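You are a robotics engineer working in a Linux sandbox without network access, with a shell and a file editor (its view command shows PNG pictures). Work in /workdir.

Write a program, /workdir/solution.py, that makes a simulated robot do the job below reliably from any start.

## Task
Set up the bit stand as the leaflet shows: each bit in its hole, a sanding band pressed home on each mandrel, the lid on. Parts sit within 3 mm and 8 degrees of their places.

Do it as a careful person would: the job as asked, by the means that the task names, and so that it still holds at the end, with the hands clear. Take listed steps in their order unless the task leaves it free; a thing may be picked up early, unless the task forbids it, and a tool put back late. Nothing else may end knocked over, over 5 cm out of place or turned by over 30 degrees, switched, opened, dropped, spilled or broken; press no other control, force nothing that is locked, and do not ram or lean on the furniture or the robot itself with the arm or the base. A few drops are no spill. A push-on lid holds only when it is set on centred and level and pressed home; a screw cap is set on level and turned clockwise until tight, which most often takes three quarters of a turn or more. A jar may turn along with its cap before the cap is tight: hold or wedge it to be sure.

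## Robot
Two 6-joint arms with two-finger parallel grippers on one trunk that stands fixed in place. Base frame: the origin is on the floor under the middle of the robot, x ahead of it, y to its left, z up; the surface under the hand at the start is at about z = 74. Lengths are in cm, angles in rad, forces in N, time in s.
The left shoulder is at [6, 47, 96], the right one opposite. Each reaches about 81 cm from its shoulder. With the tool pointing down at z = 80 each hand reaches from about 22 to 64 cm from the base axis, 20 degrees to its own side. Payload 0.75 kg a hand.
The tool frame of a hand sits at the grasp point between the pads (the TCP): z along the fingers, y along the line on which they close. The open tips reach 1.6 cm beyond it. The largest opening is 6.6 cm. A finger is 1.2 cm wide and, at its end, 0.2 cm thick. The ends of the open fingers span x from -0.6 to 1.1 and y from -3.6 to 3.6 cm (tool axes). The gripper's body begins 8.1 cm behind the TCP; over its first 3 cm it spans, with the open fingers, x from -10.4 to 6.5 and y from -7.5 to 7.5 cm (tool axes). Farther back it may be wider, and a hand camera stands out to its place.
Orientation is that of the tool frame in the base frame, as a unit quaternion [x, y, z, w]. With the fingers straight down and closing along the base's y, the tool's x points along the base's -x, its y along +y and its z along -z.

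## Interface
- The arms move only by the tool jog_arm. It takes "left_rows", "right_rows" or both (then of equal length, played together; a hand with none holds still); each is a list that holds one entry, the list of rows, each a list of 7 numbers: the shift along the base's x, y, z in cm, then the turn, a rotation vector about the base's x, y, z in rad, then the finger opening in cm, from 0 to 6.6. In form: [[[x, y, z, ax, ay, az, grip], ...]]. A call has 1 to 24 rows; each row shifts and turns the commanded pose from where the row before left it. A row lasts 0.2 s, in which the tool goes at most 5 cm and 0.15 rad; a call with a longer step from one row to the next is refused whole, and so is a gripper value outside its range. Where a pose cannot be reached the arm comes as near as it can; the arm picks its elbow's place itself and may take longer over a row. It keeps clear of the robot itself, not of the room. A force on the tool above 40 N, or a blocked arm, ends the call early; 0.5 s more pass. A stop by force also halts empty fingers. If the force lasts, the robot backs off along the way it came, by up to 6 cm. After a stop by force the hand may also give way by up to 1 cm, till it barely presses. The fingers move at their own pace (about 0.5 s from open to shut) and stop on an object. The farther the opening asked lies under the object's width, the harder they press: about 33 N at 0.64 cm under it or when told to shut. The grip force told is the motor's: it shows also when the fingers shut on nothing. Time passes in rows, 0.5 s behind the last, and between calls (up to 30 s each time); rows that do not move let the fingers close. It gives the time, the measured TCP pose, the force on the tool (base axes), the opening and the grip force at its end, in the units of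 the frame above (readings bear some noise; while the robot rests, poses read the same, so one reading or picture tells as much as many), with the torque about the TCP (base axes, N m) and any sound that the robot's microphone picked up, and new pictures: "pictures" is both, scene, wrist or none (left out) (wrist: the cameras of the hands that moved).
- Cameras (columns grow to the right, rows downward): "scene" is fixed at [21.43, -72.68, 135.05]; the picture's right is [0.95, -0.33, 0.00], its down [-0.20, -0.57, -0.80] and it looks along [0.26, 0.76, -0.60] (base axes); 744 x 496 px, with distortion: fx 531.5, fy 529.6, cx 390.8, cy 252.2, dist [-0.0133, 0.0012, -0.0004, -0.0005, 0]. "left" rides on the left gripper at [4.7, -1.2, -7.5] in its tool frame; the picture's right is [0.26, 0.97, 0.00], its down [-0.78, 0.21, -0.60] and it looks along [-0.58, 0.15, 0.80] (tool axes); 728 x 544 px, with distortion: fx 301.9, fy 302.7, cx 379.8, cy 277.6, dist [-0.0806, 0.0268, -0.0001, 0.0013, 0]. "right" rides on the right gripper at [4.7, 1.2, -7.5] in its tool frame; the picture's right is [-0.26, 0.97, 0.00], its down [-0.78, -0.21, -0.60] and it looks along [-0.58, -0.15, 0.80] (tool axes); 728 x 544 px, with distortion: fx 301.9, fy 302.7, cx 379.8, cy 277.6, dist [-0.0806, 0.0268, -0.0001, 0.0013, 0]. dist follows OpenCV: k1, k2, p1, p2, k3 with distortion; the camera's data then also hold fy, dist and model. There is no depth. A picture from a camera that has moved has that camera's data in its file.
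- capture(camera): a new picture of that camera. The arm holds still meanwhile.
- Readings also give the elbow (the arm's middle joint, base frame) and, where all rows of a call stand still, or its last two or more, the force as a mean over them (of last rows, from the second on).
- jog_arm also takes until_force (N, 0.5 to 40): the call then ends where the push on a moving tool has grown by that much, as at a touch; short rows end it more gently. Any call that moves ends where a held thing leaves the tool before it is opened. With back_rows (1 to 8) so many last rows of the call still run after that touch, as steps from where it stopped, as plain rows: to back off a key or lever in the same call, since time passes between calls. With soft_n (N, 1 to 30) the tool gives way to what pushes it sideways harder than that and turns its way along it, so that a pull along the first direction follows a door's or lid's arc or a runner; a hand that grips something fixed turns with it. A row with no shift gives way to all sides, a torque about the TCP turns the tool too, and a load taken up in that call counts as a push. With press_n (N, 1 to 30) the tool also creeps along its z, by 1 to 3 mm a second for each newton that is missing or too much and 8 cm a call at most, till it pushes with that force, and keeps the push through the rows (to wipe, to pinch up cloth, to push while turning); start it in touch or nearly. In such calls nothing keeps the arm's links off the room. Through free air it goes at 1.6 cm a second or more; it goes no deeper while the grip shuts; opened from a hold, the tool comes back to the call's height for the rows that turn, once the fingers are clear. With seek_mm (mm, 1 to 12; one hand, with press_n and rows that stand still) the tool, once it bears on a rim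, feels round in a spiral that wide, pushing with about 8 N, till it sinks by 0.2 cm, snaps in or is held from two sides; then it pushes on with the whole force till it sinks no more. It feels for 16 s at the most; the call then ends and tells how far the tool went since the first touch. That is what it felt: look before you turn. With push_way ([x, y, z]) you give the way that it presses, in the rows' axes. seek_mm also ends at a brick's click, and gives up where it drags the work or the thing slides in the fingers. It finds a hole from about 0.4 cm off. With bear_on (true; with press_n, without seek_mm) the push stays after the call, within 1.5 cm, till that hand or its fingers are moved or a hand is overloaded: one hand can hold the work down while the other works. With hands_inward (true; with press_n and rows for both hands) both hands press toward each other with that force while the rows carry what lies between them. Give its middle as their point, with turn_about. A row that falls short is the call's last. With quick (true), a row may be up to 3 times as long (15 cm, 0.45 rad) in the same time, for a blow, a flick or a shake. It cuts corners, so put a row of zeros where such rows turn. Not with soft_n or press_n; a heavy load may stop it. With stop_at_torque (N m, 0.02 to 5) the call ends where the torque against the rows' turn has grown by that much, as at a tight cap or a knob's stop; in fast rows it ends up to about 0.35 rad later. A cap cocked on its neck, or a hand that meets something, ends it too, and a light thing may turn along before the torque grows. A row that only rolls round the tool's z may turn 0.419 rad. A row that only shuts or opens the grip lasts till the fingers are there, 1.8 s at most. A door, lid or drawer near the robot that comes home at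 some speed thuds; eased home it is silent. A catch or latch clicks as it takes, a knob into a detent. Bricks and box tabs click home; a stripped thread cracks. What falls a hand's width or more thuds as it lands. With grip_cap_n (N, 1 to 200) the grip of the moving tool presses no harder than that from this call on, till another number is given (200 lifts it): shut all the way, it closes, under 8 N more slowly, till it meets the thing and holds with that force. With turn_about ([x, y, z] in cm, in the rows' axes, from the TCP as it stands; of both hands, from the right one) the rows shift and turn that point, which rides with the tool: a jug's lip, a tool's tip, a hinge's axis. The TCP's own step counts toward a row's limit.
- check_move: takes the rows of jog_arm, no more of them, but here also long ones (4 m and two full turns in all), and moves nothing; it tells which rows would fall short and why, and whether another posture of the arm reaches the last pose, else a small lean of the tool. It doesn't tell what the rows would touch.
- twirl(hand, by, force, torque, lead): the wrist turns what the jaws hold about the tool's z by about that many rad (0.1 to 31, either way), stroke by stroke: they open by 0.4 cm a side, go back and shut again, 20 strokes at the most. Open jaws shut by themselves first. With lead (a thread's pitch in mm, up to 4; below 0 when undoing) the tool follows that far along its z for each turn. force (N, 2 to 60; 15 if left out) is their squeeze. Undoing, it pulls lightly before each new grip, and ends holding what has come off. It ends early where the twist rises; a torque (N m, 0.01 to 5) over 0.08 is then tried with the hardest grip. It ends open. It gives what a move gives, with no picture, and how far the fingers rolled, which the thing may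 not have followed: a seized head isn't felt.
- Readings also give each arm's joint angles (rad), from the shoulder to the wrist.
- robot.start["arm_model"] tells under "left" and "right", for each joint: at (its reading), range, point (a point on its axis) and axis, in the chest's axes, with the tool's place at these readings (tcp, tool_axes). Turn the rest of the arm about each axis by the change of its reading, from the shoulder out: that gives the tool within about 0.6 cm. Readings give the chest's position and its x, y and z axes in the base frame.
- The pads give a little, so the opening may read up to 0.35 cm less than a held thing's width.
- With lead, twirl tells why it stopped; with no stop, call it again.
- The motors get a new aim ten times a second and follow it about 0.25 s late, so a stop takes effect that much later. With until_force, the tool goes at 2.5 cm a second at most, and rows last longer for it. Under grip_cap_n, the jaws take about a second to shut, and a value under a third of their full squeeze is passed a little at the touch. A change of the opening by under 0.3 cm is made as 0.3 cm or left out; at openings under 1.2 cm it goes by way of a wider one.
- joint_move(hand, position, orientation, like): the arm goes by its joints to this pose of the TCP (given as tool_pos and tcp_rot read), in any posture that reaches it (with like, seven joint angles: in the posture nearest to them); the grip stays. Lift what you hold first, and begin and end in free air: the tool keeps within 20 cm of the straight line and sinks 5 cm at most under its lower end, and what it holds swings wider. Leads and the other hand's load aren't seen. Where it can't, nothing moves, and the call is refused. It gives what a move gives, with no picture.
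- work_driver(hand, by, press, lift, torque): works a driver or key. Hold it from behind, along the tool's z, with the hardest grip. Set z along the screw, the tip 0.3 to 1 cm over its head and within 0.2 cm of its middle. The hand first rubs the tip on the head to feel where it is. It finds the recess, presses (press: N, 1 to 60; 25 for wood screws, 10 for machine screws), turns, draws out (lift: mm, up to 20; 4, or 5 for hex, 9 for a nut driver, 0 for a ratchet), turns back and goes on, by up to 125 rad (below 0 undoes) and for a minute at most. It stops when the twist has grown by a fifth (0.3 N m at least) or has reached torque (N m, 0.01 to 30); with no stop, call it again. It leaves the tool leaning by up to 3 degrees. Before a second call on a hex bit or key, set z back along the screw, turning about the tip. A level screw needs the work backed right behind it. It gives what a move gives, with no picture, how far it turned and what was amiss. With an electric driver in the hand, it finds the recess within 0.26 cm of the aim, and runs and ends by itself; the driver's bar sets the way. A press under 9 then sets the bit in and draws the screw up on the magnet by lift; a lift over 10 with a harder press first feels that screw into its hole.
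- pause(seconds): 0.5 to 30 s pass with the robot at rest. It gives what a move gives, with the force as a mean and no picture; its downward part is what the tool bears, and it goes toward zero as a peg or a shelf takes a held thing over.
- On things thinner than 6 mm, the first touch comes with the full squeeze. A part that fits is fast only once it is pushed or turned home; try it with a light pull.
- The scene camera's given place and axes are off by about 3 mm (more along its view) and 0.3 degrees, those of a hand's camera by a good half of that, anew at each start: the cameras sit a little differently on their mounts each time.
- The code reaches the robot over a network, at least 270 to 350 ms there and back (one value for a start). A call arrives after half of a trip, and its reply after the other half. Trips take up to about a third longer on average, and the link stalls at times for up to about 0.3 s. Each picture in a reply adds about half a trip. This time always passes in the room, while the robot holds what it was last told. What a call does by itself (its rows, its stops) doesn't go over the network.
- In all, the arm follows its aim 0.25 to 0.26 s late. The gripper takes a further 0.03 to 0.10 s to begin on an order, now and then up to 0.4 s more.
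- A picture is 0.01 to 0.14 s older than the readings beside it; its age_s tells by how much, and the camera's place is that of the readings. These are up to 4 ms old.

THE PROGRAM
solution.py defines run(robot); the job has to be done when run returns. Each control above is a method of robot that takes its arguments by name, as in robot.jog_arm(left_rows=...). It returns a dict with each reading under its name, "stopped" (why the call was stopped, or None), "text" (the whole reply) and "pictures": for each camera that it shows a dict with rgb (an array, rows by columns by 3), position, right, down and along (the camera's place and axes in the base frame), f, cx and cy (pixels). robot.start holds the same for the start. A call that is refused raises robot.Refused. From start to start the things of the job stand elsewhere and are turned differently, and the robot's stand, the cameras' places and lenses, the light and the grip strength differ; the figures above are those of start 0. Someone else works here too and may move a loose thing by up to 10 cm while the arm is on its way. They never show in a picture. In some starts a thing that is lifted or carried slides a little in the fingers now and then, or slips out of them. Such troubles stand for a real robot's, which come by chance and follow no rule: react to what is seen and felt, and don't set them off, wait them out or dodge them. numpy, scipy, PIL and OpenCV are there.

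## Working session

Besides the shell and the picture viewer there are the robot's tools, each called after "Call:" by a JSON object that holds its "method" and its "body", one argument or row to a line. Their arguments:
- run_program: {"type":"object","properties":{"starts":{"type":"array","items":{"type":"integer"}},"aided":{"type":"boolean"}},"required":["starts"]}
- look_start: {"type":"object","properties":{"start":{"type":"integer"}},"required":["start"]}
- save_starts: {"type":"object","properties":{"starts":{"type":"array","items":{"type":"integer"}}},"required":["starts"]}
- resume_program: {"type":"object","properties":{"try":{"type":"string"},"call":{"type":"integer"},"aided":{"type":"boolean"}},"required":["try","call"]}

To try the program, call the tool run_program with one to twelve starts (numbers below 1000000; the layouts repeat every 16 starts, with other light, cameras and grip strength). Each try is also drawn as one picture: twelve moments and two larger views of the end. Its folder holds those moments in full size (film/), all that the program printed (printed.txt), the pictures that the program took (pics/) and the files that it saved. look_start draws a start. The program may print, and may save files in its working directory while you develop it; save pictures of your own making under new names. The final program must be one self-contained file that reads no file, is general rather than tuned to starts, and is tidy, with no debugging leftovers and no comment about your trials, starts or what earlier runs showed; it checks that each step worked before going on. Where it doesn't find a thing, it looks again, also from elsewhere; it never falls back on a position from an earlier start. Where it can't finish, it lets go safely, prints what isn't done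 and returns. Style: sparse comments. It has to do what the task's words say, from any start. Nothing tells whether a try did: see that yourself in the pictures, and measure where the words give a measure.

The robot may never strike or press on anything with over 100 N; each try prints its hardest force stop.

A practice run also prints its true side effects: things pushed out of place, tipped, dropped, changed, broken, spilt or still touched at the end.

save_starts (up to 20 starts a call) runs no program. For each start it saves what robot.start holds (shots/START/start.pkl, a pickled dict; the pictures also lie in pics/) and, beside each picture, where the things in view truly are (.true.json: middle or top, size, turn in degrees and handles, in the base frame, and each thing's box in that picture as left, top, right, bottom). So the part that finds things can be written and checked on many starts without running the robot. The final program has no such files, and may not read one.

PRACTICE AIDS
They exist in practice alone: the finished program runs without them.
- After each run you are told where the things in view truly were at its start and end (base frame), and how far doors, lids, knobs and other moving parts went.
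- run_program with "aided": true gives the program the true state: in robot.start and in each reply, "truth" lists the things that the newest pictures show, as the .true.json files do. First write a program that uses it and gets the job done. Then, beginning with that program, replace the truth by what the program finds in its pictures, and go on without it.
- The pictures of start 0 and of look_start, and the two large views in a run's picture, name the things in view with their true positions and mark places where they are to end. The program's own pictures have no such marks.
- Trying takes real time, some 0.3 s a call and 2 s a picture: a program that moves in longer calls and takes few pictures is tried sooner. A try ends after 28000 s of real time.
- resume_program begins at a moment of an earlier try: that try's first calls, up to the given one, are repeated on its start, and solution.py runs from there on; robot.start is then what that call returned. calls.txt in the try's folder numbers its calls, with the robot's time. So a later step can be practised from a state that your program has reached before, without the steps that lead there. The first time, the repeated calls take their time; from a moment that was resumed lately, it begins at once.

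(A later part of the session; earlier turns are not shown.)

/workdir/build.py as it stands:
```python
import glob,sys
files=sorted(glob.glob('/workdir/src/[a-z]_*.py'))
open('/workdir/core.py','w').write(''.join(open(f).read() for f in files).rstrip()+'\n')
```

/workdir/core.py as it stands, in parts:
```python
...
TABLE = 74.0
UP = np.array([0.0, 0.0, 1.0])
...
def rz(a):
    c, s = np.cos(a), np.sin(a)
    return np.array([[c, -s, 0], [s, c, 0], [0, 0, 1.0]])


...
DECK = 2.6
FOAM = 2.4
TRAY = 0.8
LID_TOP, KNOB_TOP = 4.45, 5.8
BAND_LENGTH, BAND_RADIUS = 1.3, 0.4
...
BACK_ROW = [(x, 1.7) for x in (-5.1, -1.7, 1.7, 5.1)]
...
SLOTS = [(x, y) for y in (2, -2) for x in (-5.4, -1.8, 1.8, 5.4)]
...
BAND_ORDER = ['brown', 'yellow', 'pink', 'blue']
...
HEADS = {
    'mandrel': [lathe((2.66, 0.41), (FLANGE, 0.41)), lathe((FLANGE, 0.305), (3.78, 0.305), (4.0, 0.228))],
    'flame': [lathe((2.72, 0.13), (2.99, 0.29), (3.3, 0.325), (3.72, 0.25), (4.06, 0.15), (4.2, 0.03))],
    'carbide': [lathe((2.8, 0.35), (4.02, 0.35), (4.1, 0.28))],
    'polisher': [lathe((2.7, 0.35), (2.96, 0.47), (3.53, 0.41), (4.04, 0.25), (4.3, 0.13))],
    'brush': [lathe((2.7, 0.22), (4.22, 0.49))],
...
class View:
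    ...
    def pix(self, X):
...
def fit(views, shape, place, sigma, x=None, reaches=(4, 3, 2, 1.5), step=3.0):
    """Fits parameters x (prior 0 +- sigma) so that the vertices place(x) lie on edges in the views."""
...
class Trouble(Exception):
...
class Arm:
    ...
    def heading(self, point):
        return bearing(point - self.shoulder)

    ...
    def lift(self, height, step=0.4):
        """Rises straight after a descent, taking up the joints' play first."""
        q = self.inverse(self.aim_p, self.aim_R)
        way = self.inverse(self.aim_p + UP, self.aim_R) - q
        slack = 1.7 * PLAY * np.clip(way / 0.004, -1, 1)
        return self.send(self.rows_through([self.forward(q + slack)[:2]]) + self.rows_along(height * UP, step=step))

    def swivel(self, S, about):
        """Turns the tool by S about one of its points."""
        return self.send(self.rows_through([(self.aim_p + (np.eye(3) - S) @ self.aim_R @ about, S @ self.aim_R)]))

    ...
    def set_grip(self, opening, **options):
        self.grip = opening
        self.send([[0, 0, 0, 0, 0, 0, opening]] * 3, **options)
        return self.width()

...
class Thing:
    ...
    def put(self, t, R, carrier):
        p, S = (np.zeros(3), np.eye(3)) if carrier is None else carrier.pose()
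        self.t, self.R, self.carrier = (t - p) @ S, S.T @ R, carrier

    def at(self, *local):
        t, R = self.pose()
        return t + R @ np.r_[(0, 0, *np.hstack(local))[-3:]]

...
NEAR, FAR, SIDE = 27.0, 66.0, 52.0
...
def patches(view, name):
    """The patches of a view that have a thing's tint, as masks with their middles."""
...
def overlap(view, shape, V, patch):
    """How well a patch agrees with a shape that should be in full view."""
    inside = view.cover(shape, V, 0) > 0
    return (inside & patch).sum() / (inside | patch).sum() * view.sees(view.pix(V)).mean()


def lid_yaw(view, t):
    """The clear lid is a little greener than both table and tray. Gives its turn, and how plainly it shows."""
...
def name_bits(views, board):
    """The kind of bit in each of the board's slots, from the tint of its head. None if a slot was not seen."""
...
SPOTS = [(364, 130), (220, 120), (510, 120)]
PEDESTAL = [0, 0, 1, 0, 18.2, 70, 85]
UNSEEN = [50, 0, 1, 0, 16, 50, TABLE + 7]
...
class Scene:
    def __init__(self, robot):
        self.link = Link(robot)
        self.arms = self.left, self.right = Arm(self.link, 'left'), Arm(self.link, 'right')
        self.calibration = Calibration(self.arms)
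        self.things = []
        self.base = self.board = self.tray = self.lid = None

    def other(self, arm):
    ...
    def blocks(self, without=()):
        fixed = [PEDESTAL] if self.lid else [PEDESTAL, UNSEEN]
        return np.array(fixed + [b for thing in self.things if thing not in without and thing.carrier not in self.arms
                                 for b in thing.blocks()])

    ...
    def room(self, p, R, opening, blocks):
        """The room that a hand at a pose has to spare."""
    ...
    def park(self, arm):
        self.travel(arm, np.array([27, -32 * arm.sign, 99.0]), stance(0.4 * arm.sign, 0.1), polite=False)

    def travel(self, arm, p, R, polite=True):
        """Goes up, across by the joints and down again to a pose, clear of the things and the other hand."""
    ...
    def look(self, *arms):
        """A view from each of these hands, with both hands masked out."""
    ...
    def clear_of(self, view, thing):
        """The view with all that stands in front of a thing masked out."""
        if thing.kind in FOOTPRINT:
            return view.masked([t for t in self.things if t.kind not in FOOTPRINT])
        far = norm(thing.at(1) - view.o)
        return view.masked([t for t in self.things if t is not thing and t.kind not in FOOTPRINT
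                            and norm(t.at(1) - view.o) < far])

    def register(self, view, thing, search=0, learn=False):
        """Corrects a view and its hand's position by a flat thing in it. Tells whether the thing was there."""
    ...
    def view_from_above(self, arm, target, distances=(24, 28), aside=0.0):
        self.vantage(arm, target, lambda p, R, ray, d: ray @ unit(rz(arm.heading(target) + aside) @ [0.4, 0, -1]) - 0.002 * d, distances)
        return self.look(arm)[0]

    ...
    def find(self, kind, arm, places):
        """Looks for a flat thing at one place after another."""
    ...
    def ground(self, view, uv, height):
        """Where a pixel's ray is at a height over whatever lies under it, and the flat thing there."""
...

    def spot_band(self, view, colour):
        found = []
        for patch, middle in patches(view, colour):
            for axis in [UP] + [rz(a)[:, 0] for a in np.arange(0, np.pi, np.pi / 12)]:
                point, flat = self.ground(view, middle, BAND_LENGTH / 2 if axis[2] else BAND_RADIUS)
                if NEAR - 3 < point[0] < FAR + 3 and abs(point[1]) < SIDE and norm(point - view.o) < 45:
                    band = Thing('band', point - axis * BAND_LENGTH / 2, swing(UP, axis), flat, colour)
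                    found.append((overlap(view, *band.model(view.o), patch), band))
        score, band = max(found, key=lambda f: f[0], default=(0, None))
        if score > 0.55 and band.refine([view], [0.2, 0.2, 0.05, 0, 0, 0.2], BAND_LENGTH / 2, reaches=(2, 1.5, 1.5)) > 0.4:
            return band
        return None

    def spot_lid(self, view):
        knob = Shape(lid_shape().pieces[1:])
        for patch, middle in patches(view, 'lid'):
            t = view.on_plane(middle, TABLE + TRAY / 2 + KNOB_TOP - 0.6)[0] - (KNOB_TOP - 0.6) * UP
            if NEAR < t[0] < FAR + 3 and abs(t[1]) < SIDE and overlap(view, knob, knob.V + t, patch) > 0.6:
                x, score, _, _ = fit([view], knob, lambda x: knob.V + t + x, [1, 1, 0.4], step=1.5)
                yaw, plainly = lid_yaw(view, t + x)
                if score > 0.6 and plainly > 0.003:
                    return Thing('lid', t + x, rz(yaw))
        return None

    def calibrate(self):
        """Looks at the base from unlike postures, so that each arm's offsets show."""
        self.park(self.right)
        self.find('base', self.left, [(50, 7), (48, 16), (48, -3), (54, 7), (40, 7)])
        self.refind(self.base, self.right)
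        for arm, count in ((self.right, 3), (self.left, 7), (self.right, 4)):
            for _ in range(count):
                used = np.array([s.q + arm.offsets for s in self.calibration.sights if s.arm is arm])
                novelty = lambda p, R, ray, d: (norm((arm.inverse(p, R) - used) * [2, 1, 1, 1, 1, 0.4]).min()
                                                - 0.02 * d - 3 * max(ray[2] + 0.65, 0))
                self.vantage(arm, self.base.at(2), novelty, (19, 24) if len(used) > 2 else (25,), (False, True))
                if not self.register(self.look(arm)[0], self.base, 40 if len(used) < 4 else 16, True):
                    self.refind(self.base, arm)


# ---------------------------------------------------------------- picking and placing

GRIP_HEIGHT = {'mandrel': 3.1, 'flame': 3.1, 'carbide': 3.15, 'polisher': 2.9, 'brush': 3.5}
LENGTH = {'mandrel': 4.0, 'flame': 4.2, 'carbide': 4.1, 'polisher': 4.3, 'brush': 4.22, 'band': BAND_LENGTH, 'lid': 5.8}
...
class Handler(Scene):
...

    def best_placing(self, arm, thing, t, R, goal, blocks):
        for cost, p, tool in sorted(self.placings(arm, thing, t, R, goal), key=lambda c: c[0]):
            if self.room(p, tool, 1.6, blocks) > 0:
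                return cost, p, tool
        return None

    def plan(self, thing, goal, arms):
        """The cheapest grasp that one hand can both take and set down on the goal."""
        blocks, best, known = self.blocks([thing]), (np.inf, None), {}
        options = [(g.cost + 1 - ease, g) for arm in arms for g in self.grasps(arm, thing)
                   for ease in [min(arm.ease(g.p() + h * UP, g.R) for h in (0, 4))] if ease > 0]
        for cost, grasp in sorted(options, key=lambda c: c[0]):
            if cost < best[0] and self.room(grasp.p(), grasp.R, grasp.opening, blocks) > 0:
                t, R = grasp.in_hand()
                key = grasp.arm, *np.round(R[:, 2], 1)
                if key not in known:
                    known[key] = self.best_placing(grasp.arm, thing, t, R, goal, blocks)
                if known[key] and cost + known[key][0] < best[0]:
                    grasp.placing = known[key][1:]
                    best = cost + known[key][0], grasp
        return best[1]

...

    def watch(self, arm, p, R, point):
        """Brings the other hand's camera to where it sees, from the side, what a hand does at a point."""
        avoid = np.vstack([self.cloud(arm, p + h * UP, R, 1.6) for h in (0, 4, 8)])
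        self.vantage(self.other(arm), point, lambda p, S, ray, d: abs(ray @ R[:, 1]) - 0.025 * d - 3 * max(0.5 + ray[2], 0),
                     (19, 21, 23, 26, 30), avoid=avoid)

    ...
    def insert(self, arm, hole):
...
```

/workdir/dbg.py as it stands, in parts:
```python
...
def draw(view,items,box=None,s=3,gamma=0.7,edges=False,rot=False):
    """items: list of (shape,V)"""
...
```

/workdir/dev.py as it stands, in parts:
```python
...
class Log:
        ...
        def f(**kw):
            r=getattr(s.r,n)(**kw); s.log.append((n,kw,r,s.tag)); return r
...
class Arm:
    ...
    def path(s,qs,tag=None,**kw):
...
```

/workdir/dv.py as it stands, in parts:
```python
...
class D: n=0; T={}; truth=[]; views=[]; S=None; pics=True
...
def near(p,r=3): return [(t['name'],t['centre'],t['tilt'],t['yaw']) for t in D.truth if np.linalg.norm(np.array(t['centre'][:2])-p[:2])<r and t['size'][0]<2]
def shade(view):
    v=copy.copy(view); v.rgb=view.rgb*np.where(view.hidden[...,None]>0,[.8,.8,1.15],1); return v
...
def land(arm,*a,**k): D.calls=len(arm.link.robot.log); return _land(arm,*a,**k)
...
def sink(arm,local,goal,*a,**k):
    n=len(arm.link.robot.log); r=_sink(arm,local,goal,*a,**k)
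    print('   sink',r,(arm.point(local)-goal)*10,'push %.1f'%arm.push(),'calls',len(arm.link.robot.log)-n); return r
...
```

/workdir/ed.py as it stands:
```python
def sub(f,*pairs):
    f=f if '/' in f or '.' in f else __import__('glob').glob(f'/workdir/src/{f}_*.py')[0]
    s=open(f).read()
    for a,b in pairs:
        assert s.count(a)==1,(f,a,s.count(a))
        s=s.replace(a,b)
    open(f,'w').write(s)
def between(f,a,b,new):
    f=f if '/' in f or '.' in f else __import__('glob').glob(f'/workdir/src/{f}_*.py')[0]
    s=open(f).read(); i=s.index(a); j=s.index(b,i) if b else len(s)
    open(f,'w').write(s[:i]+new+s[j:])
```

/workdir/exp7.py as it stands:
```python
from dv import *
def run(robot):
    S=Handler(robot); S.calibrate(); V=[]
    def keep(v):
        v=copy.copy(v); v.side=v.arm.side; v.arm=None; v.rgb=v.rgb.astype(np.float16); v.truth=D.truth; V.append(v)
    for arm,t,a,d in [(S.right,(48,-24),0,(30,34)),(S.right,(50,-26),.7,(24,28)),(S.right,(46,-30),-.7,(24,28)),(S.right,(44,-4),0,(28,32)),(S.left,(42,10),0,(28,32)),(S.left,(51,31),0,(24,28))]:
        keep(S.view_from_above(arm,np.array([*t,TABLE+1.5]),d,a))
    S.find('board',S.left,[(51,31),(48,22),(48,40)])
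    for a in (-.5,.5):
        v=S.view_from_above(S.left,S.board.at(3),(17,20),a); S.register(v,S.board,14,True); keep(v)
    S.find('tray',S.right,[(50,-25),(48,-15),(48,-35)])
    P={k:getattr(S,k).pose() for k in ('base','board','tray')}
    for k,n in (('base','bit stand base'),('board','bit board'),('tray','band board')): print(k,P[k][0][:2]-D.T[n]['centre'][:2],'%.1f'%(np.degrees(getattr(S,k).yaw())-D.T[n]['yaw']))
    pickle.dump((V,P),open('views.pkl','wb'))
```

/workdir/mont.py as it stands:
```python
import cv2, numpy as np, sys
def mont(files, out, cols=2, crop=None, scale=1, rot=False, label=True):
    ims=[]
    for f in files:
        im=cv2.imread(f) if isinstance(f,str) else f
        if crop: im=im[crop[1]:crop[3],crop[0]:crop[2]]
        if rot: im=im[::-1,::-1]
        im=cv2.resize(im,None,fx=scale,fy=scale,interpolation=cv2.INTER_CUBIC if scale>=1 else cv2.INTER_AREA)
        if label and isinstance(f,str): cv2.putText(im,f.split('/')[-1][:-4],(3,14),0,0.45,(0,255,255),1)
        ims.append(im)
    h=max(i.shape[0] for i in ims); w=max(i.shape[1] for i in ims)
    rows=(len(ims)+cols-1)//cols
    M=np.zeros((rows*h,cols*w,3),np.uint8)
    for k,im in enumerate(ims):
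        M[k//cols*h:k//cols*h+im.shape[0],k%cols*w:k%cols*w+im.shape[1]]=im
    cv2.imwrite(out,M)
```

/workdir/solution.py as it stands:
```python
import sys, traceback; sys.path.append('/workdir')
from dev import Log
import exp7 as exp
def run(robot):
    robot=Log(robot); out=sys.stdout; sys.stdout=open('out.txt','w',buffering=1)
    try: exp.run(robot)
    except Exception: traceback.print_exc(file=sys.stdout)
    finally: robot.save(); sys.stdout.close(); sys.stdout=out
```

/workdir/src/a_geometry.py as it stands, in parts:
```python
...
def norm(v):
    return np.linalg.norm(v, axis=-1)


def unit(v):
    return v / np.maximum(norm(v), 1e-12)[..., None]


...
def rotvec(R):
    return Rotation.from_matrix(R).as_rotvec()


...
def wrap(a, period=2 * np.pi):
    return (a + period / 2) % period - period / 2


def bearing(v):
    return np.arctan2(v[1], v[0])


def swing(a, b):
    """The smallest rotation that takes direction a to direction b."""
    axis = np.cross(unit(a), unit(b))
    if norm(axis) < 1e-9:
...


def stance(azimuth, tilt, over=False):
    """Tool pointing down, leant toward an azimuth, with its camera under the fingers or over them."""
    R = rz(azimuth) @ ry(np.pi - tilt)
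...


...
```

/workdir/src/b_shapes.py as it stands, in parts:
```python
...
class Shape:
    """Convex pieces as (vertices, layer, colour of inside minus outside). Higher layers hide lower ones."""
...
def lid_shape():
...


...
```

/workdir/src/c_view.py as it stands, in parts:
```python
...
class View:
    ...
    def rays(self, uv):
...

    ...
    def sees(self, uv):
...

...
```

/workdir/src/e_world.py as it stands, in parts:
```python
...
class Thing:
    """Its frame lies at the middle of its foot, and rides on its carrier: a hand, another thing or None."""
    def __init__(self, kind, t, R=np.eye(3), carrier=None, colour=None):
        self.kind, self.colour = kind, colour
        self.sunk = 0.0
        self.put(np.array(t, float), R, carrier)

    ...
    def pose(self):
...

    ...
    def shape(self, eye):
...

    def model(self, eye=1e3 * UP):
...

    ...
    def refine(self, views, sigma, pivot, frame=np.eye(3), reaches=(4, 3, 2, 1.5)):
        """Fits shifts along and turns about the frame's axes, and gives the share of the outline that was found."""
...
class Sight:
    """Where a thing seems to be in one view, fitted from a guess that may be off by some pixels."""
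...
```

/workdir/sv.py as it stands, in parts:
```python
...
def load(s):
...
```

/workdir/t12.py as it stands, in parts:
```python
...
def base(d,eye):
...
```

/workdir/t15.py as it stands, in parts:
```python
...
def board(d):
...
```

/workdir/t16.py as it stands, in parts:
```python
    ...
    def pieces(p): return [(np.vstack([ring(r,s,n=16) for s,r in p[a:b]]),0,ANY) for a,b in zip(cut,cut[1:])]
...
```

```bash
cd /workdir && python - <<'E'
from ed import *
between('g',"    def spot_band(self","    def calibrate(self)",'''    def spot_band(self, view, colour):
        found = []
        for patch, middle in patches(view, colour):
            for axis in [UP] + [rz(a)[:, 0] for a in np.arange(0, np.pi, np.pi / 12)]:
                point, flat = self.ground(view, middle, BAND_LENGTH / 2 if axis[2] else BAND_RADIUS)
                if NEAR - 3 < point[0] < FAR + 3 and abs(point[1]) < SIDE and norm(point - view.o) < 50:
                    band = Thing('band', point - axis * BAND_LENGTH / 2, swing(UP, axis), flat, colour)
                    found.append((overlap(view, *band.model(view.o), patch), band))
        best = []
        for stands in (False, True):
            score, band = max([f for f in found if f[1].stands() == stands], key=lambda f: f[0], default=(0, None))
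            if score > 0.4:
                band.score = band.refine([view], [0.2, 0.2, 0.05, 0, 0, 0.2], BAND_LENGTH / 2, reaches=(2, 1.5, 1.5))
                best.append((band.score + score - 0.1 * stands, band))
        return max(best, key=lambda f: f[0], default=(0, None))[1]

    def spot_lid(self, view):
        knob = Shape(lid_shape().pieces[1:])
        for patch, middle in patches(view, 'lid'):
            t, flat = self.ground(view, middle, KNOB_TOP - 0.6)
            t[2] = TABLE + TRAY * (flat is self.tray)
            if NEAR < t[0] < FAR + 3 and abs(t[1]) < SIDE and overlap(view, knob, knob.V + t, patch) > 0.55:
                x, score, _, _ = fit([view], knob, lambda x: knob.V + t + x, [1, 1, 0.3], step=1.5)
                yaw, plainly = lid_yaw(view, t + x)
                if score > 0.6 and plainly > 0.003:
                    lid = Thing('lid', t + x, rz(yaw))
                    lid.score = score
                    return lid
        return None

    def spot(self, view, name):
        return self.spot_lid(view) if name == 'lid' else self.spot_band(view, name)

    def nearest(self, point):
        return min(self.arms, key=lambda arm: norm(point - arm.shoulder))

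    def search(self, names, first=()):
        """Looks over the table until these loose things are all found."""
        for k, place in enumerate(list(first) + 2 * SEARCH):
            missing = [name for name in names if name not in self.loose]
            if not missing:
                return
            target = np.array([*place[:2], TABLE + 1])
            view = self.view_from_above(self.nearest(target), target, (26, 30, 35), 0.6 * (k >= len(first) + len(SEARCH)) * (-1) ** k)
            for name in missing:
                thing = self.spot(view, name)
                if thing:
                    self.loose[name] = thing
                    self.things.append(thing)
        missing = [name for name in names if name not in self.loose]
        if missing:
            raise Trouble(f'not to be seen: {", ".join(missing)}')

    def study(self, name):
        """Takes a close look at a loose thing, and searches for it if it is not there."""
        for aside in (0, 0.7, -0.7, 0):
            self.search([name])
            old = self.loose.pop(name)
            point = old.at(KNOB_TOP if name == 'lid' else 0.6)
            thing = self.spot(self.view_from_above(self.nearest(point), point, (18, 21, 24, 28), aside), name)
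            self.things.remove(old)
            if thing is None:
                self.search([name], point[:2] + np.array([(0, 0), (-3, 7), (-3, -7)]))
                continue
            self.loose[name] = thing
            self.things.append(thing)
            if thing.score > 0.6 and norm(thing.at(0) - old.at(0)) < 5:
                return thing
        raise Trouble(f'the {name} is not to be seen well')

    def survey(self):
        self.find('tray', self.right, [(48, -24), (46, -14), (46, -34), (54, -24), (42, -24), (46, -6)])
        self.find('board', self.left, [(51, 31), (48, 22), (48, 40), (44, 31), (56, 31)])
        views = []
        for aside in (0, -0.5, 0.5, 0.2):
            view = self.view_from_above(self.left, self.board.at(3), (22, 25), aside)
            views += [view] if self.register(view, self.board, 14, True) else []
            kinds = name_bits(views, self.board)
            if kinds and len(views) > 1:
                break
        else:
            raise Trouble('the bits are not to be seen')
        for kind, slot in zip(kinds, SLOTS):
            self.things.append(Thing(kind, self.board.at(slot, FOAM - 1.4), carrier=self.board))
            self.things[-1].sunk = 1.4
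        self.search(['lid'] + BAND_ORDER)
        self.surveyed = True

''')
sub('g',("        self.base = self.board = self.tray = self.lid = None\n","        self.base = self.board = self.tray = None\n        self.loose, self.surveyed = {}, False\n"),
("[PEDESTAL] if self.lid else","[PEDESTAL] if self.surveyed else"),
("PEDESTAL = [","SEARCH = [(42, 8), (57, 10), (42, -6), (57, -6), (40, -22), (55, -22), (40, -38), (55, -38), (40, 24), (40, 40), (58, 24), (58, 42)]\nPEDESTAL = ["))
sub('e',("        self.sunk = 0.0\n","        self.sunk = self.score = 0.0\n"))
between('h',"GRIP_HEIGHT =","    def best_placing",'''GRIP_HEIGHT = {'mandrel': 3.1, 'flame': 3.1, 'carbide': 3.15, 'polisher': 2.9, 'brush': 3.5, 'band': 0.5, 'lid': 4.85}
LENGTH = {'mandrel': 4.0, 'flame': 4.2, 'carbide': 4.1, 'polisher': 4.3, 'brush': 4.22, 'band': BAND_LENGTH, 'lid': KNOB_TOP}
BORE_DEPTH = 1.6
CORNER = np.array([0.85, 0, 1.58])


def foot_first(thing, t, R):
    """A held thing's frame in the tool's axes. Either end of a band can be its foot."""
    if thing.kind == 'band' and R[2, 2] > 0:
        return t + BAND_LENGTH * R[:, 2], R @ np.diag([1.0, -1, -1])
    return t, R


class Grasp:
    """A tool orientation, and a point on the thing's axis that a point of the tool is to meet."""

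    def __init__(self, arm, thing, R, height, on_tool, opening, cost):
        self.arm, self.thing, self.opening, self.cost = arm, thing, opening, cost
        self.height, self.on_tool = height, np.array(on_tool, float)
        self.planned = R, thing.yaw()

    def R(self):
        R, yaw = self.planned
        return R if self.thing.stands() else rz(wrap(self.thing.yaw() - yaw, np.pi)) @ R

    def point(self):
        return self.thing.at(self.height)

    def p(self):
        return self.point() - self.R() @ self.on_tool

    def in_hand(self):
        t, R = self.thing.pose()
        return foot_first(self.thing, (t - self.p()) @ self.R(), self.R().T @ R)


class Handler(Scene):
    def grasps(self, arm, thing):
        if thing.stands():
            for turned, tilt in itertools.product(np.arange(-1.05, 1.06, 0.15), np.arange(0.2, 1.0, 0.08)):
                yield Grasp(arm, thing, stance(arm.heading(thing.at(0)) + turned, tilt), GRIP_HEIGHT[thing.kind],
                            [0.42, 0, 1.55], 3.2 if thing.kind == 'lid' else 2.0, 0.2 * abs(turned) + 0.6 * abs(tilt - 0.5))
            return
        for quarter, tilt in itertools.product(range(4), np.arange(0.06, 0.93, 0.06)):
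            azimuth = thing.yaw() + quarter * np.pi / 2
            R = stance(azimuth, tilt)
            middle = rz(azimuth) @ [0.5 - 0.42 * tilt, 0, BAND_RADIUS - 0.03]
            for opening in (1.9, 1.4):
                yield Grasp(arm, thing, R, BAND_LENGTH / 2, CORNER + middle @ R, opening + 0.5 * (quarter % 2),
                            0.5 * (quarter % 2) + 1.9 - opening + 0.3 * abs(tilt - 0.6))

    def placings(self, arm, thing, t, R, goal):
        """Hand poses that stand a thing, held at t and R, on a goal; each with its cost."""
        S = swing(R[:, 2], UP)
        straight = arm.heading(goal) - bearing(S[:, 2])
        turns = straight + np.arange(-0.9, 0.91, 0.15)
        if thing.kind == 'lid':
            turns = self.base.yaw() - bearing((S @ R)[:, 0]) + np.array([0, np.pi])
        for angle in turns if S[2, 2] < -0.6 else ():
            tool = rz(angle) @ S
            ease = min(arm.ease(goal + h * UP - tool @ t, tool) for h in (0, 3))
            if ease > 0:
                yield 1 - ease + 0.25 * abs(wrap(angle - straight)), goal - tool @ t, tool

''')
between('h',"    def plan(self","    def watch(self",'''    def feasible(self, thing, arms):
        """The grasps that are in reach and have room, cheapest first."""
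        blocks = self.blocks([thing])
        options = [(g.cost + 1 - ease, g) for arm in arms for g in self.grasps(arm, thing)
                   for ease in [min(arm.ease(g.p() + h * UP, g.R()) for h in (0, 4))] if ease > 0]
        return ((cost, g) for cost, g in sorted(options, key=lambda c: c[0]) if self.room(g.p(), g.R(), g.opening, blocks) > 0)

    def plan(self, thing, goal, without=()):
        """The cheapest grasp that one hand can both take and set down on the goal, with its cost."""
        blocks, best, known = self.blocks([thing, *without]), (np.inf, None), {}
        for cost, grasp in self.feasible(thing, self.arms):
            if cost > best[0]:
                break
            t, R = grasp.in_hand()
            key = grasp.arm, *np.round(R[:, 2] if thing.kind != 'lid' else R.ravel(), 2)
            if key not in known:
                known[key] = self.best_placing(grasp.arm, thing, t, R, goal, blocks)
            if known[key] and cost + known[key][0] < best[0]:
                grasp.placing = known[key][1:]
                best = cost + known[key][0], grasp
        return best

    def sight_before_grasp(self, grasp, first):
        arm, thing = grasp.arm, grasp.thing
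        view = self.look(arm)[0]
        if thing.kind in HEADS:
            if not self.register(view, thing.carrier, 14 * first, first):
                raise Trouble(f'the {thing.carrier} has moved')
            score = thing.refine([self.clear_of(view, thing)], [0.03, 0.03, 0.01, 0.03, 0.03, 0], 0.7) if first else 1
        else:
            if first:
                seen = self.spot(view, thing.colour)
                if seen is None or norm(seen.at(0.65) - thing.at(0.65)) > 1.5:
                    raise Trouble(f'the {thing} is not where it was')
                thing.put(thing.at(0) + seen.at(0.65) - thing.at(0.65), thing.pose()[1], thing.carrier)
            score = thing.refine([view], [0.15, 0.15, 0.1, 0, 0, 0.1], 0.65, reaches=(6, 4, 3, 2, 1.5))
        if score < 0.15:
            raise Trouble(f'the {thing} is not where it was')

    def pick(self, grasp):
        arm, thing = grasp.arm, grasp.thing
        arm.grip = grasp.opening
        self.travel(arm, grasp.p() + 4.5 * UP, grasp.R())
        self.sight_before_grasp(grasp, True)
        S = grasp.R() @ arm.pose()[1].T
        if norm(rotvec(S)) > 0.04:
            arm.swivel(S, grasp.on_tool)
        over = (thing.at(LENGTH[thing.kind])[2] + 0.4 - grasp.point()[2] if thing.stands() else 1.1) * UP
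        arm.land(grasp.on_tool, grasp.point() + over, 0.15)
        self.sight_before_grasp(grasp, False)
        if thing.stands():
            arm.sink(grasp.on_tool, grasp.point(), step=0.25)
        else:
            arm.sink(grasp.on_tool, grasp.point() - 0.5 * UP, 4.0, step=0.2)
            self.sight_before_grasp(grasp, False)
        for force in (3, 6, 12) if thing.kind == 'band' else (12, 12, 200):
            width = arm.set_grip(0, grip_cap_n=force)
        if width < 0.2:
            arm.set_grip(grasp.opening)
            arm.lift(3)
            raise Trouble(f'the fingers missed the {thing}')
        thing.put(*thing.pose(), arm)
        thing.t[1] -= (thing.t + thing.R[:, 2] * grasp.height)[1]
        thing.t, thing.R = foot_first(thing, thing.t, thing.R)
        thing.sunk, arm.held = 0.0, thing
        arm.lift(2.5)

''')
E
python build.py
cat > exp9.py <<'E'
from dv import *
def tb(name):
    t=D.T[name]; return t['centre'],t['tilt'],t['yaw'],t['foot_top_z']
def run(robot):
    S=Handler(robot); S.calibrate(); S.survey(); print('calls',len(robot.log)); M=[]
    for hole in BACK_ROW:
        print('===== mandrel',len(robot.log))
        b=[t for t in S.things if t.kind=='mandrel' and t.carrier is S.board][0]
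        c,g=S.plan(b,S.base.at(hole,DECK)); print('cost %.2f'%c,'tilt %.2f'%np.arccos(-g.R()[2,2]))
        S.watch(g.arm,*g.placing,S.base.at(hole,DECK+1))
        S.pick(g); S.insert(g.arm,hole); M.append(b)
        S.look(S.left,S.right); print('TRUTH',near(S.base.at(hole,DECK),1.5),S.base.at(hole,DECK))
    for a in S.arms: S.park(a)
    link=S.link; S.link.robot=None; pickle.dump((S,M,len(robot.log)-1),open('state.pkl','wb'))
E
sed -i 's/import exp7 as exp/import exp9 as exp/' solution.py
```

```text
(no output)
```

Call:
{"method": "run_program", "body": {
  "starts": [14,4,13],
  "aided": true
}}

```text
start 14: the program ran to its end; ended at 374 s after 131 calls; force stops 0; side effects: fb mandrel0 is still touched; picture: runs/025_start14/film.png
truly, at the start (base frame, cm): bit stand base middle [48.9, 0.5, 75.3], turned 7.0 degrees; ceramic flame bit middle [51.1, 24.6, 77.1], turned -90.0 degrees; carbide barrel bit middle [47.1, 31.9, 77.0], turned -90.0 degrees; silicone polisher bit middle [47.0, 21.1, 77.2], turned -90.0 degrees; nylon brush bit middle [51.0, 28.3, 77.1], turned -90.0 degrees; band mandrel middle [47.1, 28.3, 77.0], turned -90.0 degrees; band mandrel middle [47.1, 24.7, 77.0], turned -90.0 degrees; band mandrel middle [51.1, 31.8, 77.0], turned -90.0 degrees; band mandrel middle [51.1, 21.0, 77.0], turned -90.0 degrees; bit stand lid middle [53.7, -26.8, 77.7], turned -89.0 degrees; brown sanding band middle [48.0, -10.4, 74.4], turned -33.0 degrees; pink sanding band middle [39.7, -14.9, 74.4], turned 84.0 degrees; blue sanding band middle [42.1, -11.9, 74.4], turned -117.0 degrees; bit board middle [49.1, 26.4, 75.2], turned -90.0 degrees; band board middle [50.7, -26.9, 74.6], turned -89.0 degrees
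truly, at the end (base frame, cm): bit stand base middle [48.9, 0.5, 75.3], turned 7.0 degrees; ceramic flame bit middle [51.0, 24.6, 77.1], turned -90.0 degrees; carbide barrel bit middle [47.1, 31.8, 77.0], turned -90.0 degrees; silicone polisher bit middle [47.0, 21.1, 77.1], turned -90.0 degrees; nylon brush bit middle [51.0, 28.2, 77.1], turned -90.0 degrees; band mandrel middle [47.0, 2.2, 81.1], turned -106.0 degrees; band mandrel middle [43.7, 1.6, 77.0], turned -111.0 degrees; band mandrel middle [51.1, 31.8, 77.0], turned -90.0 degrees; band mandrel middle [51.0, 21.0, 77.0], turned -90.0 degrees; bit stand lid middle [53.7, -26.8, 77.7], turned -89.0 degrees; brown sanding band middle [48.0, -10.4, 74.4], turned -33.0 degrees; yellow sanding band middle [49.9, -38.6, 74.4], turned -15.0 degrees; pink sanding band middle [39.7, -14.9, 74.4], turned 84.0 degrees; blue sanding band middle [42.1, -11.9, 74.4], turned -117.0 degrees; band board middle [50.7, -26.9, 74.6], turned -89.0 degrees; bit board middle [49.0, 26.4, 75.2], turned -90.0 degrees

start 4: the program ran to its end; ended at 308 s after 95 calls; force stops 0; side effects: fb mandrel1 is still touched; fb mandrel1 does not stay where it was left; picture: runs/025_start4/film.png
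truly, at the start (base frame, cm): bit stand base middle [51.6, 6.6, 75.3], turned -157.0 degrees; ceramic flame bit middle [53.8, 29.4, 77.1], turned -104.0 degrees; carbide barrel bit middle [51.6, 37.3, 77.0], turned -104.0 degrees; silicone polisher bit middle [49.0, 26.9, 77.2], turned -104.0 degrees; nylon brush bit middle [54.6, 32.9, 77.1], turned -104.0 degrees; band mandrel middle [50.8, 33.8, 77.0], turned -104.0 degrees; band mandrel middle [49.9, 30.3, 77.0], turned -104.0 degrees; band mandrel middle [55.5, 36.3, 77.0], turned -104.0 degrees; band mandrel middle [52.9, 25.9, 77.0], turned -104.0 degrees; bit stand lid middle [52.2, -27.1, 77.7], turned -91.0 degrees; brown sanding band middle [51.0, -6.4, 74.4], turned 117.0 degrees; yellow sanding band middle [47.1, -12.9, 74.4], turned -86.0 degrees; pink sanding band middle [32.2, -5.5, 74.4], turned -166.0 degrees; blue sanding band middle [36.6, -5.9, 74.4], turned -120.0 degrees; bit board middle [52.3, 31.6, 75.2], turned -104.0 degrees; bit stand leaflet middle [76.8, 9.4, 87.3], turned -93.0 degrees
truly, at the end (base frame, cm): bit stand base middle [51.6, 6.6, 75.3], turned -157.0 degrees; ceramic flame bit middle [53.8, 29.4, 77.1], turned -104.0 degrees; carbide barrel bit middle [51.6, 37.3, 77.0], turned -104.0 degrees; silicone polisher bit middle [49.1, 26.8, 77.1], turned -104.0 degrees; nylon brush bit middle [54.6, 32.9, 77.1], turned -104.0 degrees; band mandrel middle [50.8, 33.8, 77.0], turned -104.0 degrees; band mandrel middle [57.1, 7.1, 78.9], turned -87.0 degrees; band mandrel middle [55.5, 36.3, 77.0], turned -104.0 degrees; band mandrel middle [52.9, 25.9, 77.0], turned -104.0 degrees; bit stand lid middle [52.2, -27.1, 77.7], turned -91.0 degrees; brown sanding band middle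 [51.0, -6.4, 74.4], turned 117.0 degrees; yellow sanding band middle [47.1, -12.9, 74.4], turned -86.0 degrees; pink sanding band middle [32.2, -5.5, 74.4], turned -166.0 degrees; blue sanding band middle [36.6, -5.9, 74.4], turned -120.0 degrees; bit stand leaflet middle [76.8, 9.4, 87.3], turned -93.0 degrees; band board middle [49.2, -27.1, 74.6], turned -91.0 degrees

start 13: the program ran to its end; ended at 414 s after 145 calls; force stops 0; side effects: fb mandrel0 is still touched; fb mandrel0 does not stay where it was left; picture: runs/025_start13/film.png
truly, at the start (base frame, cm): bit stand base middle [48.9, 5.2, 75.3], turned 37.0 degrees; ceramic flame bit middle [54.2, 25.0, 77.1], turned -86.0 degrees; silicone polisher bit middle [50.4, 21.1, 77.2], turned -86.0 degrees; nylon brush bit middle [53.8, 28.6, 77.1], turned -86.0 degrees; band mandrel middle [49.9, 28.3, 77.0], turned -86.0 degrees; band mandrel middle [50.2, 24.7, 77.0], turned -86.0 degrees; band mandrel middle [53.6, 32.2, 77.0], turned -86.0 degrees; band mandrel middle [54.5, 21.4, 77.0], turned -86.0 degrees; bit stand lid middle [55.2, -33.1, 77.7], turned 103.0 degrees; brown sanding band middle [50.2, -7.3, 74.4], turned 3.0 degrees; yellow sanding band middle [33.1, -17.6, 74.4], turned 8.0 degrees; pink sanding band middle [60.4, -8.5, 74.4], turned 17.0 degrees; blue sanding band middle [36.5, -36.0, 74.4], turned -180.0 degrees; bit board middle [52.0, 26.6, 75.2], turned -86.0 degrees; band board middle [52.7, -27.9, 74.6], turned -94.0 degrees
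truly, at the end (base frame, cm): bit stand base middle [48.9, 5.2, 75.3], turned 37.0 degrees; silicone polisher bit middle [50.3, 21.2, 77.2], turned -86.0 degrees; nylon brush bit middle [53.8, 28.6, 77.1], turned -86.0 degrees; band mandrel middle [46.4, 5.4, 81.6], turned -107.0 degrees; band mandrel middle [43.8, 3.6, 77.0], turned -85.0 degrees; band mandrel middle [53.6, 32.2, 77.0], turned -86.0 degrees; bit stand lid middle [55.2, -33.1, 77.7], turned 103.0 degrees; brown sanding band middle [50.2, -7.3, 74.4], turned 3.0 degrees; yellow sanding band middle [33.1, -17.6, 74.4], turned 8.0 degrees; pink sanding band middle [60.4, -8.5, 74.4], turned 17.0 degrees; blue sanding band middle [36.5, -36.0, 74.4], turned -180.0 degrees; bit board middle [52.0, 26.6, 75.2], turned -86.0 degrees; bit stand leaflet middle [75.1, 4.3, 87.3], turned -84.0 degrees; band board middle [52.7, -27.9, 74.6], turned -94.0 degrees
```

```bash
cd /workdir && grep -v grip runs/025_start14/out.txt | cut -c1-170 | head -70; for s in 4 13; do echo; grep -E "TRUTH|Trouble|Error|====|sink False" runs/025_start$s/out.txt; done
```

```text
   refine brown band 0.53 axis [ 0.66  0.75 -0.  ] t [ 46.68 -11.15  74.4 ]  #1
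   refine brown band 0.32 axis [0. 0. 1.] t [ 47.   -10.53  74.  ]  #2
   refine pink band 0.83 axis [-0.99  0.12 -0.  ] t [ 39.63 -15.15  74.4 ]  #3
   refine pink band 0.43 axis [0. 0. 1.] t [ 38.9  -15.03  74.  ]  #4
   refine blue band 0.81 axis [-0.88  0.47 -0.  ] t [ 41.82 -12.34  74.4 ]  #5
   refine blue band 0.29 axis [-0. -0.  1.] t [ 41.1  -12.05  74.  ]  #6
   refine yellow band 0.77 axis [ 0.5   0.87 -0.  ] t [ 48.73 -39.29  74.4 ]  #7
   refine yellow band 0.10 axis [-0. -0.  1.] t [ 48.84 -38.62  74.  ]  #8
calls 81
===== mandrel 81
cost 0.13 tilt 0.28
   refine mandrel 0.71 axis [-0. -0.  1.] t [-1.8  2.   1. ]  #9
   land True [ 0.12  0.9  -0.02] calls 1
   sink True [ 0.01 -0.74 -0.55] push -0.9 calls 5
   refine mandrel 0.93 axis [ 0.01 -0.    1.  ] t [1.34 0.02 4.32] ('R', array([-0.28, -0.01, -0.96]), 'w', 0.45, 'F', array([ 0.6, -0.6,  1.2])) #10
   land True [ 0.53 -0.73 -1.13] calls 1
   refine mandrel 0.78 axis [-0.    0.01  1.  ] t [1.33 0.01 4.35] ('R', array([-0.27, -0.01, -0.96]), 'w', 0.45, 'F', array([ 1.2, -0.8,  1.9])) #11
   land True [ 0.42 -0.42 -0.84] calls 0
   sink True [-0.12 -0.16 -0.84] push 0.7 calls 6
   refine mandrel 0.47 axis [0.   0.01 1.  ] t [1.31 0.   4.36] ('R', array([-0.27,  0.  , -0.96]), 'w', 0.45, 'F', array([-0.7,  0.5,  1.8])) #12
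   sink True [0.04 0.03 0.38] push 0.4 calls 5
   refine mandrel 0.62 axis [-0.03  0.04  1.  ] t [1.17 0.04 4.39] ('R', array([-0.23, -0.01, -0.97]), 'w', 0.45, 'F', array([-1. , -0.1,  2.4])) #13
TRUTH [('band mandrel', [43.7, 1.6, 77.0], 1, -111.0)] [42.91  1.48 76.6 ]
===== mandrel 115
cost 0.13 tilt 0.28
   refine mandrel 0.75 axis [ 0.02 -0.02  1.  ] t [1.8 2.  1. ]  #14
   land True [ 0.79  0.41 -0.07] calls 2
   sink True [-0.36  0.37  0.14] push -0.8 calls 5
 NOT registered right base
Traceback (most recent call last):
  File "solution.py", line 6, in run
    try: exp.run(robot)
         ~~~~~~~^^^^^^^
  File "/workdir/exp9.py", line 11, in run
    S.pick(g); S.insert(g.arm,hole); M.append(b)
               ~~~~~~~~^^^^^^^^^^^^
  File "/workdir/core.py", line 1293, in insert
    self.inspect(arm, 12)
    ~~~~~~~~~~~~^^^^^^^^^
  File "/workdir/core.py", line 1282, in inspect
    raise Trouble('the base is not where it was')
core.Trouble: the base is not where it was

===== mandrel 77
    raise Trouble('the base is not where it was')
core.Trouble: the base is not where it was

===== mandrel 78
TRUTH [('band mandrel', [43.8, 3.6, 77.0], 3, -85.0)] [43.76  3.57 76.6 ]
===== mandrel 126
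    raise Trouble('the base is not where it was')
core.Trouble: the base is not where it was
```

```bash
cd /workdir && python - <<'E'
from mont import mont; import glob
f=sorted(glob.glob('runs/025_*/d*unreg*')); print(f); mont(f,'v/a.png',3,scale=.72)
E
```

```text
['runs/025_start13/d015_unreg.jpg', 'runs/025_start14/d015_unreg.jpg', 'runs/025_start4/d010_unreg.jpg']
```

View /workdir/v/a.png

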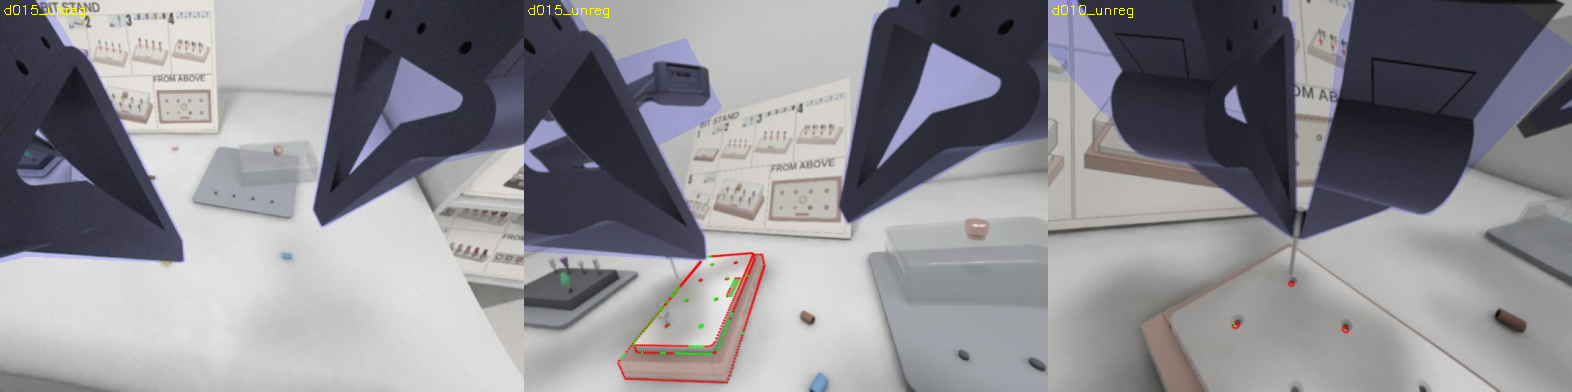

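```bash
cd /workdir && python - <<'E'
from ed import *
between('c',"        uv = self.pix(V)\n        front =","        if not out:",'''        rays = unit(V - self.o)
        axis = unit(rays.mean(0))
        for _ in range(20):
            if (rays @ axis).min() < 0.1:
                axis = unit(axis + 0.15 * rays[(rays @ axis).argmin()])
        frame = swing(UP, axis)
        flat = lambda X: (X - self.o) @ frame[:, :2] * 300 / np.maximum((X - self.o) @ frame[:, 2:], 0.01)
        uv, hulls = flat(V), []
        for (_, layer, w), a, b in zip(shape.pieces, shape.first, shape.first[1:]):
            i = a + cv2.convexHull(uv[a:b].astype(np.float32), returnPoints=False).ravel()
            j = np.roll(i, -1)
            keep = norm(uv[j] - uv[i]) > 1e-3
            if keep.sum() > 2:
                hulls.append((i[keep], j[keep], unit(uv[j] - uv[i])[keep, ::-1] * [1, -1], layer, w))
        out = []
        for k, (i, j, outward, layer, w) in enumerate(hulls):
            ends = np.r_[0, np.cumsum(350 * norm(rays[j] - rays[i]))]
            count = max(6, int(ends[-1] / step))
            s = (np.arange(count) + 0.5) * ends[-1] / count
            e = np.searchsorted(ends, s) - 1
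            t = ((s - ends[e]) / np.diff(ends)[e])[:, None]
            X = V[i[e]] * (1 - t) + V[j[e]] * t
            p = self.pix(X)
            n = unit(self.pix(X + 0.01 * unit(V[j[e]] - V[i[e]])) - p + 1e-12)[:, ::-1] * [1, -1]
            ok = self.sees(p) & (unit(X - self.o) @ self.R[:, 2] > 0.45)
            beside = flat(X) + outward[e]
            for m, (i2, _, outward2, layer2, _) in enumerate(hulls):
                if m != k and layer2 >= layer:
                    ok &= (beside @ outward2.T - (uv[i2] * outward2).sum(1)).max(1) > 0
            out.append((i[e][ok], j[e][ok], t[ok], p[ok], n[ok], np.tile(w, (ok.sum(), 1))))
''')
E
python build.py
cat > replay.py <<'E'
import sys,os,pickle,importlib,traceback,glob
sys.path.append('/workdir')
from dev import Log
class End(Exception): pass
class Replay:
    Refused=type('Refused',(Exception,),{})
    def __init__(s,run):
        s.L=pickle.load(open(sorted(glob.glob(f'/workdir/runs/*{run}*'))[-1]+'/log.pkl','rb')); s.start=s.L[0][2]; s.k=0
    def __getattr__(s,n):
        def f(**kw):
            s.k+=1
            if s.k>=len(s.L): raise End('log ends')
            if set(kw)!=set(s.L[s.k][1]): raise End(f'diverged at {s.k}: {set(kw)} vs {set(s.L[s.k][1])}')
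            return s.L[s.k][2]
        return f
def replay(run,fn):
    r=Log(Replay(run)); os.makedirs('/workdir/runs/zz_replay',exist_ok=True); os.chdir('/workdir/runs/zz_replay')
    for f in glob.glob('*'): os.remove(f)
    try: fn(r)
    except End as e: print(e)
    finally: os.chdir('/workdir')
if __name__=='__main__': replay(sys.argv[1],importlib.import_module(sys.argv[2]).run)
E
cat > t31.py <<'E'
from replay import *; import exp9, core, dv
from dv import *
_i=Sight.__init__
def i(s,view,thing,search,sigma):
    _i(s,view,thing,search,sigma); dv.last=(view,thing,s)
    if len(D.log)>dv.frm: print('  sight',view.arm.side,thing,search,'score %.2f count %d'%(s.score,s.count),s.t-thing.at(0),rotvec(s.R@thing.pose()[1].T))
Sight.__init__=i
def go(r):
    D.log=r.log
    try: exp9.run(r)
    except Trouble as e: print(e)
dv.frm=int(sys.argv[2]); replay(sys.argv[1],go)
v,th,s=dv.last; sh=th.shape((v.o-s.t)@s.R); cv2.imwrite('v/a.png',dbg.draw(shade(v),[(sh,sh.V@s.R.T+s.t)],130,3.5,rot=True))
E
python t31.py 025_start4 90 | tail -5; python t31.py 025_start14 0 | grep -v refine | cut -c1-100| tail -42
```

```text
diverged at 6: {'right_rows'} vs {'pictures', 'right_rows'}
  sight left base 24 score 0.54 count 294 [-0.3   0.08  0.96] [-0.07  0.03 -0.05]
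  sight left base 24 score 0.50 count 280 [-0.29  0.08  0.96] [-0.07  0.03 -0.05]
  sight right base 24 score 0.52 count 335 [-0.04 -0.33  0.62] [ 0.06  0.01 -0.01]
  sight right base 24 score 0.48 count 306 [-0.04 -0.34  0.62] [ 0.06  0.01 -0.01]
  sight right base 40 score 0.45 count 285 [-0.82  0.66  0.07] [0.03 0.02 0.03]
  sight right base 40 score 0.37 count 175 [ 0.56  0.2  -0.07] [ 0.01 -0.02 -0.02]
  sight right base 40 score 0.50 count 317 [-0.1   0.17  0.07] [0.01 0.   0.  ]
  sight left base 40 score 0.41 count 188 [ 0.15 -0.86 -0.12] [-0.04  0.   -0.01]
  sight left base 40 score 0.41 count 199 [ 0.45 -0.83 -0.56] [-0.03 -0.    0.  ]
  sight left base 40 score 0.54 count 358 [-0.06  0.08  0.2 ] [-0.01  0.   -0.01]
  sight left base 16 score 0.51 count 347 [-0.12 -0.24  0.17] [-0.02  0.   -0.01]
  sight left base 16 score 0.47 count 319 [0.07 0.14 0.02] [-0.  0. -0.]
  sight left base 16 score 0.54 count 350 [ 0.02 -0.15  0.06] [-0.01  0.01 -0.  ]
  sight left base 16 score 0.62 count 328 [ 0.09 -0.09  0.05] [ 0.01  0.01 -0.  ]
  sight right base 16 score 0.51 count 350 [0.02 0.16 0.  ] [0.01 0.   0.01]
  sight right base 16 score 0.57 count 319 [-0.17 -0.06 -0.09] [0.   0.01 0.  ]
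  sight right base 16 score 0.42 count 276 [ 0.02 -0.08 -0.07] [-0.  0.  0.]
  sight right base 16 score 0.48 count 361 [-0.02  0.08 -0.04] [0.01 0.   0.  ]
  sight right tray 24 score 0.89 count 192 [ 0.02  0.21 -0.23] [0.   0.01 0.02]
  sight right tray 24 score 0.58 count 135 [ 1.01 -0.7  -0.04] [0.   0.02 0.02]
  sight right tray 24 score 0.96 count 224 [ 0.02  0.21 -0.23] [0.   0.01 0.02]
  sight right tray 24 score 0.56 count 135 [ 1.02 -0.71 -0.06] [0.   0.01 0.02]
  sight left board 24 score 0.85 count 511 [-0.08 -0.18 -0.23] [ 0.    0.01 -0.01]
  sight left board 14 score 0.81 count 548 [-0.11 -0.04 -0.18] [-0.    0.01 -0.  ]
  sight left board 14 score 0.65 count 419 [-0.19  0.19  0.12] [0.   0.01 0.  ]
diverged at 82: {'right_rows'} vs {'left_rows'}
```

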